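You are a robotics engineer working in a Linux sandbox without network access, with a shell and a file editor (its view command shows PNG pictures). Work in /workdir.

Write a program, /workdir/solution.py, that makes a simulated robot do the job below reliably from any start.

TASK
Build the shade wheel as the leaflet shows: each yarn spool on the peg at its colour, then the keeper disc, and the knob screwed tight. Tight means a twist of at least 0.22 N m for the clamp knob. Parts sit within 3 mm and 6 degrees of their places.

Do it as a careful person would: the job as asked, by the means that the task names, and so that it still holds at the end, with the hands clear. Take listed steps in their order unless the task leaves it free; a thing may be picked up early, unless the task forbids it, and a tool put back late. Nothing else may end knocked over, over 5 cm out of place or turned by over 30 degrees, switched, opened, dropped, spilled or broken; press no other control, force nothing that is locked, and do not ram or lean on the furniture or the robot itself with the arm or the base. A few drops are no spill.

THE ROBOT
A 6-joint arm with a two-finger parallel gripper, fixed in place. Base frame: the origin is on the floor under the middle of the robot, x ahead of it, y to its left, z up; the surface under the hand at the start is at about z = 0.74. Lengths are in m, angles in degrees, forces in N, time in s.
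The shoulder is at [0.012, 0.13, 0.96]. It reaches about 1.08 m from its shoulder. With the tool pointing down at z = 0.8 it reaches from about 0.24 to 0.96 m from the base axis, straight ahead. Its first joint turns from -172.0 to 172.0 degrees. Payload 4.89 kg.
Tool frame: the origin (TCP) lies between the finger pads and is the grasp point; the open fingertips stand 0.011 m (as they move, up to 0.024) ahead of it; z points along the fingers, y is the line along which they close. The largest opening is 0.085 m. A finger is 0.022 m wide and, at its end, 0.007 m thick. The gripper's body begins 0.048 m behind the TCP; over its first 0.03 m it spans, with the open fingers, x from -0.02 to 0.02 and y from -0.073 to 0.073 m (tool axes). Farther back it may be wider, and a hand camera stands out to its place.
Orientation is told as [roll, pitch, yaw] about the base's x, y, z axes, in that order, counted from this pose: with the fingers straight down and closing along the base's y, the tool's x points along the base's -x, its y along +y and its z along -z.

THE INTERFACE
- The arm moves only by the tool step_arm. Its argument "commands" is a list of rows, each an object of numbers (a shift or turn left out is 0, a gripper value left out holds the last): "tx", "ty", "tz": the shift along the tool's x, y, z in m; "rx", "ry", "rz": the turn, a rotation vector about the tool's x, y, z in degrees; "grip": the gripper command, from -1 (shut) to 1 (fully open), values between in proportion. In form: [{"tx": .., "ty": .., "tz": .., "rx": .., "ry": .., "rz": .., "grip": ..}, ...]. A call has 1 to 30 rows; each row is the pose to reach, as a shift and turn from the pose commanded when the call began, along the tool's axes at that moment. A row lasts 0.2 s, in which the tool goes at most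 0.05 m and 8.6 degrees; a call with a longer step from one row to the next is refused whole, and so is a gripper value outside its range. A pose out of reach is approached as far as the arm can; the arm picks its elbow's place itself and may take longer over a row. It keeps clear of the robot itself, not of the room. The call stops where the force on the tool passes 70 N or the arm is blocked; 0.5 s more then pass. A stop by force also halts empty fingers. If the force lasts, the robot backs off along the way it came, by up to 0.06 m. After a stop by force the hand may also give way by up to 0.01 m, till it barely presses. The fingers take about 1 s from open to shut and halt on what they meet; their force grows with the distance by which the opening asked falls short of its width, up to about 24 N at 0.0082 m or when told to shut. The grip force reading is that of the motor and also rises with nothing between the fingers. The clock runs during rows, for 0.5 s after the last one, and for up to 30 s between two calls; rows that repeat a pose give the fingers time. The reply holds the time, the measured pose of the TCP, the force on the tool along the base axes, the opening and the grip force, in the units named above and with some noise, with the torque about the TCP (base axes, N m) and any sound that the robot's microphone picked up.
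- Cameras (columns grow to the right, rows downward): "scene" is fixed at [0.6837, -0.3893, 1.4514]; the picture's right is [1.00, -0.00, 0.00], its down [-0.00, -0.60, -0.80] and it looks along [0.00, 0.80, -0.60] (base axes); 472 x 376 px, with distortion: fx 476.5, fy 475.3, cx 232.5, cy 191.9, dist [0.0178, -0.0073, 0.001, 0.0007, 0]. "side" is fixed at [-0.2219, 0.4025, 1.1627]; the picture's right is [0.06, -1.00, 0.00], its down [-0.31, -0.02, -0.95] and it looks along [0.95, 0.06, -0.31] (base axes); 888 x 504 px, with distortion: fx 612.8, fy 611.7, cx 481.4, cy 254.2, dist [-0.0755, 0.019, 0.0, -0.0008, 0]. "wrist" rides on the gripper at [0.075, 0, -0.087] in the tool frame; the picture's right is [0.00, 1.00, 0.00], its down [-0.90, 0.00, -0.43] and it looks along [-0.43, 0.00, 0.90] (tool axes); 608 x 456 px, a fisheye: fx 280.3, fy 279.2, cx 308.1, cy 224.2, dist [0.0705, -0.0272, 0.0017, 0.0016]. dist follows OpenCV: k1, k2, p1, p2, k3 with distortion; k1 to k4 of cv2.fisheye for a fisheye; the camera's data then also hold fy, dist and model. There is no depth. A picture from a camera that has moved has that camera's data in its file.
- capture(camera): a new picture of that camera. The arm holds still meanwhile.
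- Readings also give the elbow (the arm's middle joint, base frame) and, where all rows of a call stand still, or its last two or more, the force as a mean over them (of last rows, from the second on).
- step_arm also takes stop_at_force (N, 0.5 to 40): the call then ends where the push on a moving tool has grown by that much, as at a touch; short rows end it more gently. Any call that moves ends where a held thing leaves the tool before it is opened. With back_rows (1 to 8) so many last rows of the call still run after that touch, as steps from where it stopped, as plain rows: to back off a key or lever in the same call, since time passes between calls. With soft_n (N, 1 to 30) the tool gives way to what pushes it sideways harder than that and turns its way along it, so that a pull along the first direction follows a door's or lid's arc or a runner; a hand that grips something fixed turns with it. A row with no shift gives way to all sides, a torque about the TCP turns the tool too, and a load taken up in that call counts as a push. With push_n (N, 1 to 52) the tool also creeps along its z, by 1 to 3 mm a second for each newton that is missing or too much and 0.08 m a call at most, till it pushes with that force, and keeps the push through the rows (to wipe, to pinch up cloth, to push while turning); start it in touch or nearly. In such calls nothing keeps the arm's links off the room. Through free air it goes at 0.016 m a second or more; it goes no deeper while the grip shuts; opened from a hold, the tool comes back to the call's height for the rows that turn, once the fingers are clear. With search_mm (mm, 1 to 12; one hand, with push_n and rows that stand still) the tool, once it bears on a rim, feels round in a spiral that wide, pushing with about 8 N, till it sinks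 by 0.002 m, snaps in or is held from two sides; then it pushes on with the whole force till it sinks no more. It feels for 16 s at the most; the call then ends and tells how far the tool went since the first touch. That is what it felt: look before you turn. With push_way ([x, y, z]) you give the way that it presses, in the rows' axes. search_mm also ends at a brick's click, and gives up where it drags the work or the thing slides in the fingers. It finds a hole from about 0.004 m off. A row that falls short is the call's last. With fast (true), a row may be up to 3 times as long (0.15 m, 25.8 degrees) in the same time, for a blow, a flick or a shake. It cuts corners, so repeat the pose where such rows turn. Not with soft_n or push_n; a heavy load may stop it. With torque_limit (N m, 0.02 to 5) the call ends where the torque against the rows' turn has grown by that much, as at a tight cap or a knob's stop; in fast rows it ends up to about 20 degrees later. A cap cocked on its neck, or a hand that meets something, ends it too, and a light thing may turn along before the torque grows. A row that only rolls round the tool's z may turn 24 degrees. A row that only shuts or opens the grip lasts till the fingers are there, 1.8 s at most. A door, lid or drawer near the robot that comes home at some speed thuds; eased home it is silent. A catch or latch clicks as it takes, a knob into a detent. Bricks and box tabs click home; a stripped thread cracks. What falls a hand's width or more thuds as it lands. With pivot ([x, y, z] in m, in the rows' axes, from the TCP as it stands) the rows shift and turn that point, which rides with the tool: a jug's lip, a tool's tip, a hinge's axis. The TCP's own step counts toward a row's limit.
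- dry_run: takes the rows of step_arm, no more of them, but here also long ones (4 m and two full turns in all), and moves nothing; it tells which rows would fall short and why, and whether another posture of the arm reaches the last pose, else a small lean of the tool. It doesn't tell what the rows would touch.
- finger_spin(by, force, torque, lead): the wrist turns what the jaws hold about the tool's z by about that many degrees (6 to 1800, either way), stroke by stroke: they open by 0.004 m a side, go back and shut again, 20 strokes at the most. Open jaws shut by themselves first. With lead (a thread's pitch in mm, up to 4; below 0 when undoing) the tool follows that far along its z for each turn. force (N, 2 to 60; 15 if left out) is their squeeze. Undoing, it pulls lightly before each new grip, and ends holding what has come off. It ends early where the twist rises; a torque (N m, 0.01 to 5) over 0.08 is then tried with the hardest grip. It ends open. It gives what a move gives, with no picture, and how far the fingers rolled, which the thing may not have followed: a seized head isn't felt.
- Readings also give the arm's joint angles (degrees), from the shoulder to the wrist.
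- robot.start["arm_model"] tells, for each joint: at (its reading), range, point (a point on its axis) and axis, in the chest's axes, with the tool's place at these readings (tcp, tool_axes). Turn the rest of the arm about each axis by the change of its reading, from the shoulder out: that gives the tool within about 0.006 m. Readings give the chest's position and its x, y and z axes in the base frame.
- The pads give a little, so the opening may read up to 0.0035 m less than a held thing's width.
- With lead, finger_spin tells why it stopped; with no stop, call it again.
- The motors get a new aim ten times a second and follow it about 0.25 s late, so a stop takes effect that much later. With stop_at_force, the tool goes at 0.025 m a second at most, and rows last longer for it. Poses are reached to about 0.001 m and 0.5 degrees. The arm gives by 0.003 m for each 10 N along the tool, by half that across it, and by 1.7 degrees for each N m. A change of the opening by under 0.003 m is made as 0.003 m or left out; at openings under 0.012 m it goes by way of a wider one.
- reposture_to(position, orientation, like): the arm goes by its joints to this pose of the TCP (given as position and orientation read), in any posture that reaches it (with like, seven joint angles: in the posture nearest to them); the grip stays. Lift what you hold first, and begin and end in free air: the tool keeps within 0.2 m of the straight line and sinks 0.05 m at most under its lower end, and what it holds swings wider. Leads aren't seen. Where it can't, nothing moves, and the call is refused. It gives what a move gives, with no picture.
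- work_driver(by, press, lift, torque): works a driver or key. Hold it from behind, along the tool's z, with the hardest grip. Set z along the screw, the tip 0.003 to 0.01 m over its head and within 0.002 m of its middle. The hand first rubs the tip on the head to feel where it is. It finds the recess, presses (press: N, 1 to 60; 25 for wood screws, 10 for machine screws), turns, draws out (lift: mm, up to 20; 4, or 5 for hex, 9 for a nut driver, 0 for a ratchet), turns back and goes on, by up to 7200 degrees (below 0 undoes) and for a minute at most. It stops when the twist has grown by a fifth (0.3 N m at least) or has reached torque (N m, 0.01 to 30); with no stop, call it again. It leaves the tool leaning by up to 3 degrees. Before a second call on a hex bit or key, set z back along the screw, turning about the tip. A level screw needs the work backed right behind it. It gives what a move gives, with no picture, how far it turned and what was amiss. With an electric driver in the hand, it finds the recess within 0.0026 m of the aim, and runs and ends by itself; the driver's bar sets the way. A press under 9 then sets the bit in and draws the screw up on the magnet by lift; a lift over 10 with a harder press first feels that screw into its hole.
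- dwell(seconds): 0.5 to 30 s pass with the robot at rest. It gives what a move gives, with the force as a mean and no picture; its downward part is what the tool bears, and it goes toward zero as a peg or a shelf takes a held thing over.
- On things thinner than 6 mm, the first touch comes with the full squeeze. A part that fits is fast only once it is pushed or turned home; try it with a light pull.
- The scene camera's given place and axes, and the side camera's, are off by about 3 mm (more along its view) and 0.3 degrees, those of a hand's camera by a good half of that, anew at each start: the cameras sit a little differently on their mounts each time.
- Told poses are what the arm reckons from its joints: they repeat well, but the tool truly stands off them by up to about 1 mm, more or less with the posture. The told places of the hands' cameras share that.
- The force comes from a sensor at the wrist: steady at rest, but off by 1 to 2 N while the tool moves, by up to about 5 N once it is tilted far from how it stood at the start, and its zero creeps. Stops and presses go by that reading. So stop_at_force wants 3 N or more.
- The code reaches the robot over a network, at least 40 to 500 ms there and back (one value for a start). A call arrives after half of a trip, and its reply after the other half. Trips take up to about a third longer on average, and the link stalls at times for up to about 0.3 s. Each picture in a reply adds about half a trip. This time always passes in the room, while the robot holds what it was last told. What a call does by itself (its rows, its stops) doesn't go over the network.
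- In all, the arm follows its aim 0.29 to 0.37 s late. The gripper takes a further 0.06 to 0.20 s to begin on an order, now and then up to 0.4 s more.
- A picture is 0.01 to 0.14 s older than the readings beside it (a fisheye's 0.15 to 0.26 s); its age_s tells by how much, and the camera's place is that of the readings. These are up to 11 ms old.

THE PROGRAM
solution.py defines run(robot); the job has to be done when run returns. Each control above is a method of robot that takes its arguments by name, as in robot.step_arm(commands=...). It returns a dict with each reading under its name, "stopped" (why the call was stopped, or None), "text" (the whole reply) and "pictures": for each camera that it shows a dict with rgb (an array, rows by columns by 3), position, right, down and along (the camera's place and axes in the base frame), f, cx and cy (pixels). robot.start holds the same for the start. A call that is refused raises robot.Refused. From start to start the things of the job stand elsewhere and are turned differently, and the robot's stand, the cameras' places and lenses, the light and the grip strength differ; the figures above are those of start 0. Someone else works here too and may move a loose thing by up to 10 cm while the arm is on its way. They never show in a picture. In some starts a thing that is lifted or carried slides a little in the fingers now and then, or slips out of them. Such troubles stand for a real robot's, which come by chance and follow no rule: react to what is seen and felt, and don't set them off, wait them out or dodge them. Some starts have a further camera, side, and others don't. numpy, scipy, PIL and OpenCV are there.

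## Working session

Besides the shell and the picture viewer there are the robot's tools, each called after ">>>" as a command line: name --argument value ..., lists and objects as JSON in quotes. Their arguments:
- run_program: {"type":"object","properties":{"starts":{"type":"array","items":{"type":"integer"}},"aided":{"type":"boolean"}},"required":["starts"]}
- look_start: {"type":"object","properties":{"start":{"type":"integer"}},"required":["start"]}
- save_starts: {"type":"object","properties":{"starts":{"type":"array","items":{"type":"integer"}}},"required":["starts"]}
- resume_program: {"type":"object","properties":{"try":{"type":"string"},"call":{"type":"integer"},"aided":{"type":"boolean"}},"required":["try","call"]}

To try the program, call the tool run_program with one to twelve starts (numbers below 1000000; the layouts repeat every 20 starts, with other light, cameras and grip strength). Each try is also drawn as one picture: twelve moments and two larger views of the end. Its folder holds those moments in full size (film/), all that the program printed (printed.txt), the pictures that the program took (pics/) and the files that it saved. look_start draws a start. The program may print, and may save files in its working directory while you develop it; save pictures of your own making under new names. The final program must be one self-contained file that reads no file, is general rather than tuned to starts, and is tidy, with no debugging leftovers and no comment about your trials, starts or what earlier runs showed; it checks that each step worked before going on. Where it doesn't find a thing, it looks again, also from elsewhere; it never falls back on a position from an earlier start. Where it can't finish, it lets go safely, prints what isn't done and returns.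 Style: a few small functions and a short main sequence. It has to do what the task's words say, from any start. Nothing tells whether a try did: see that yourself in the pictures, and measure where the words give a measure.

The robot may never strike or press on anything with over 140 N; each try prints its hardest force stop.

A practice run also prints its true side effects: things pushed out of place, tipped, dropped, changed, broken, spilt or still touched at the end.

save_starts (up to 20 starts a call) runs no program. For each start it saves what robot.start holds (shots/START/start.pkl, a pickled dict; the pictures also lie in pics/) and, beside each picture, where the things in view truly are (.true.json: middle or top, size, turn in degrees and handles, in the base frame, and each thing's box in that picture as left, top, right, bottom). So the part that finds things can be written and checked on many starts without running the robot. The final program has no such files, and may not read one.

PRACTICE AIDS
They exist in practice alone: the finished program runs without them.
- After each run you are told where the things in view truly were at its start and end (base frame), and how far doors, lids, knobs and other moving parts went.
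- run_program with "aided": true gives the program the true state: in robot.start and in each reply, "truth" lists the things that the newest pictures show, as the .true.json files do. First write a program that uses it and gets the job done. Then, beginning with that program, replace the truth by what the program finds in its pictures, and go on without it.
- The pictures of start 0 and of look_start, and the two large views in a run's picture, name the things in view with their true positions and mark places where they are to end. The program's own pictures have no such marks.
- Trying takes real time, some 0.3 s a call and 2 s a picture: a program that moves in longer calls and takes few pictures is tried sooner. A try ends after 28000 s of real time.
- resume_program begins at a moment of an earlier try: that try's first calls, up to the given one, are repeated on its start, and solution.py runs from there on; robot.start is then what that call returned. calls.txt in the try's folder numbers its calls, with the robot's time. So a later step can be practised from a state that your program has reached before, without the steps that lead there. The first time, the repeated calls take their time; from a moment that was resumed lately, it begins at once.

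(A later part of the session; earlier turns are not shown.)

View /workdir/runs/029_start334/film.png

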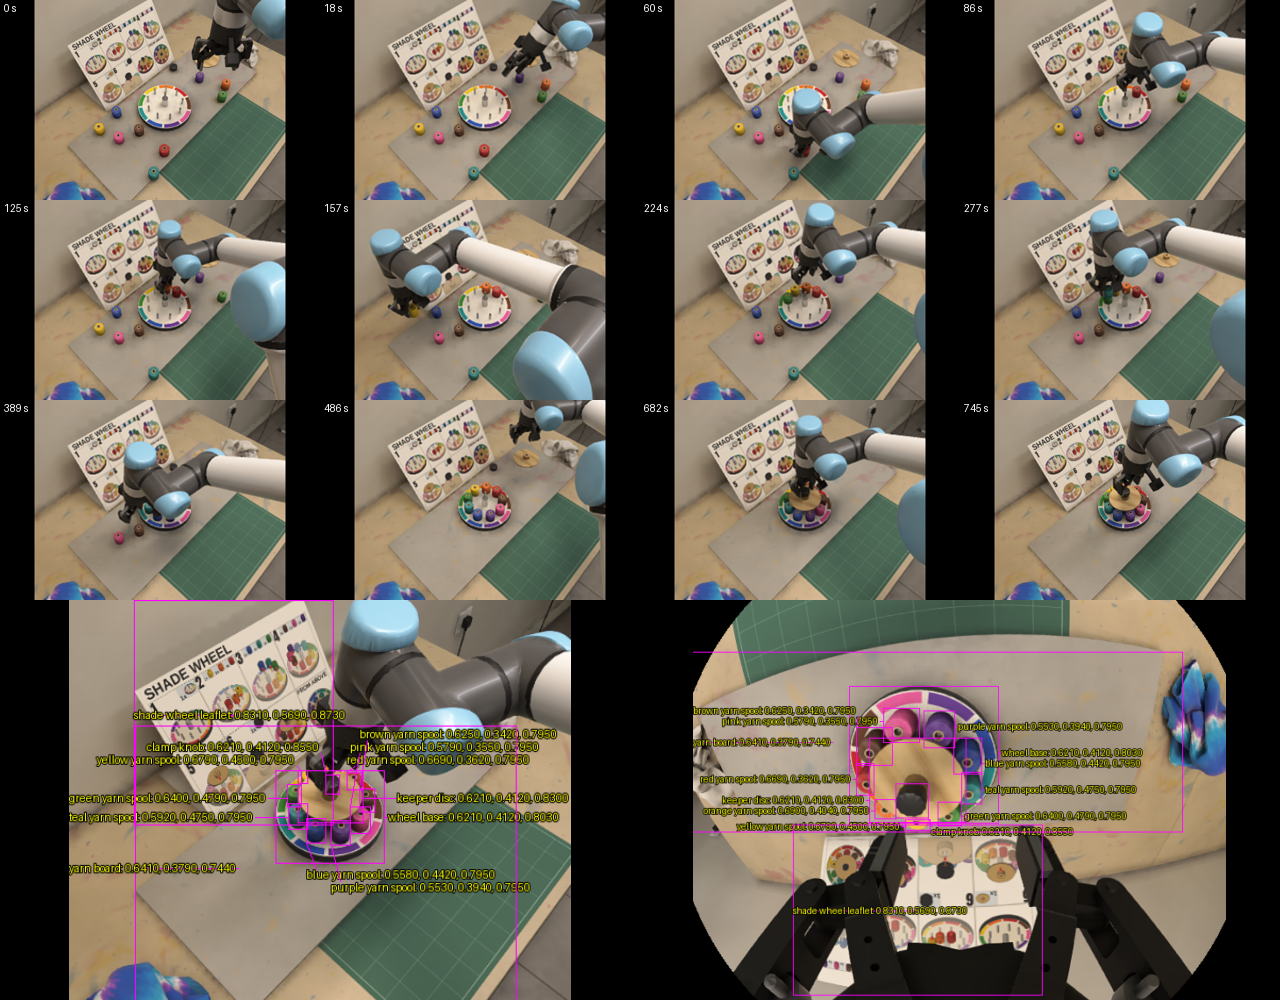

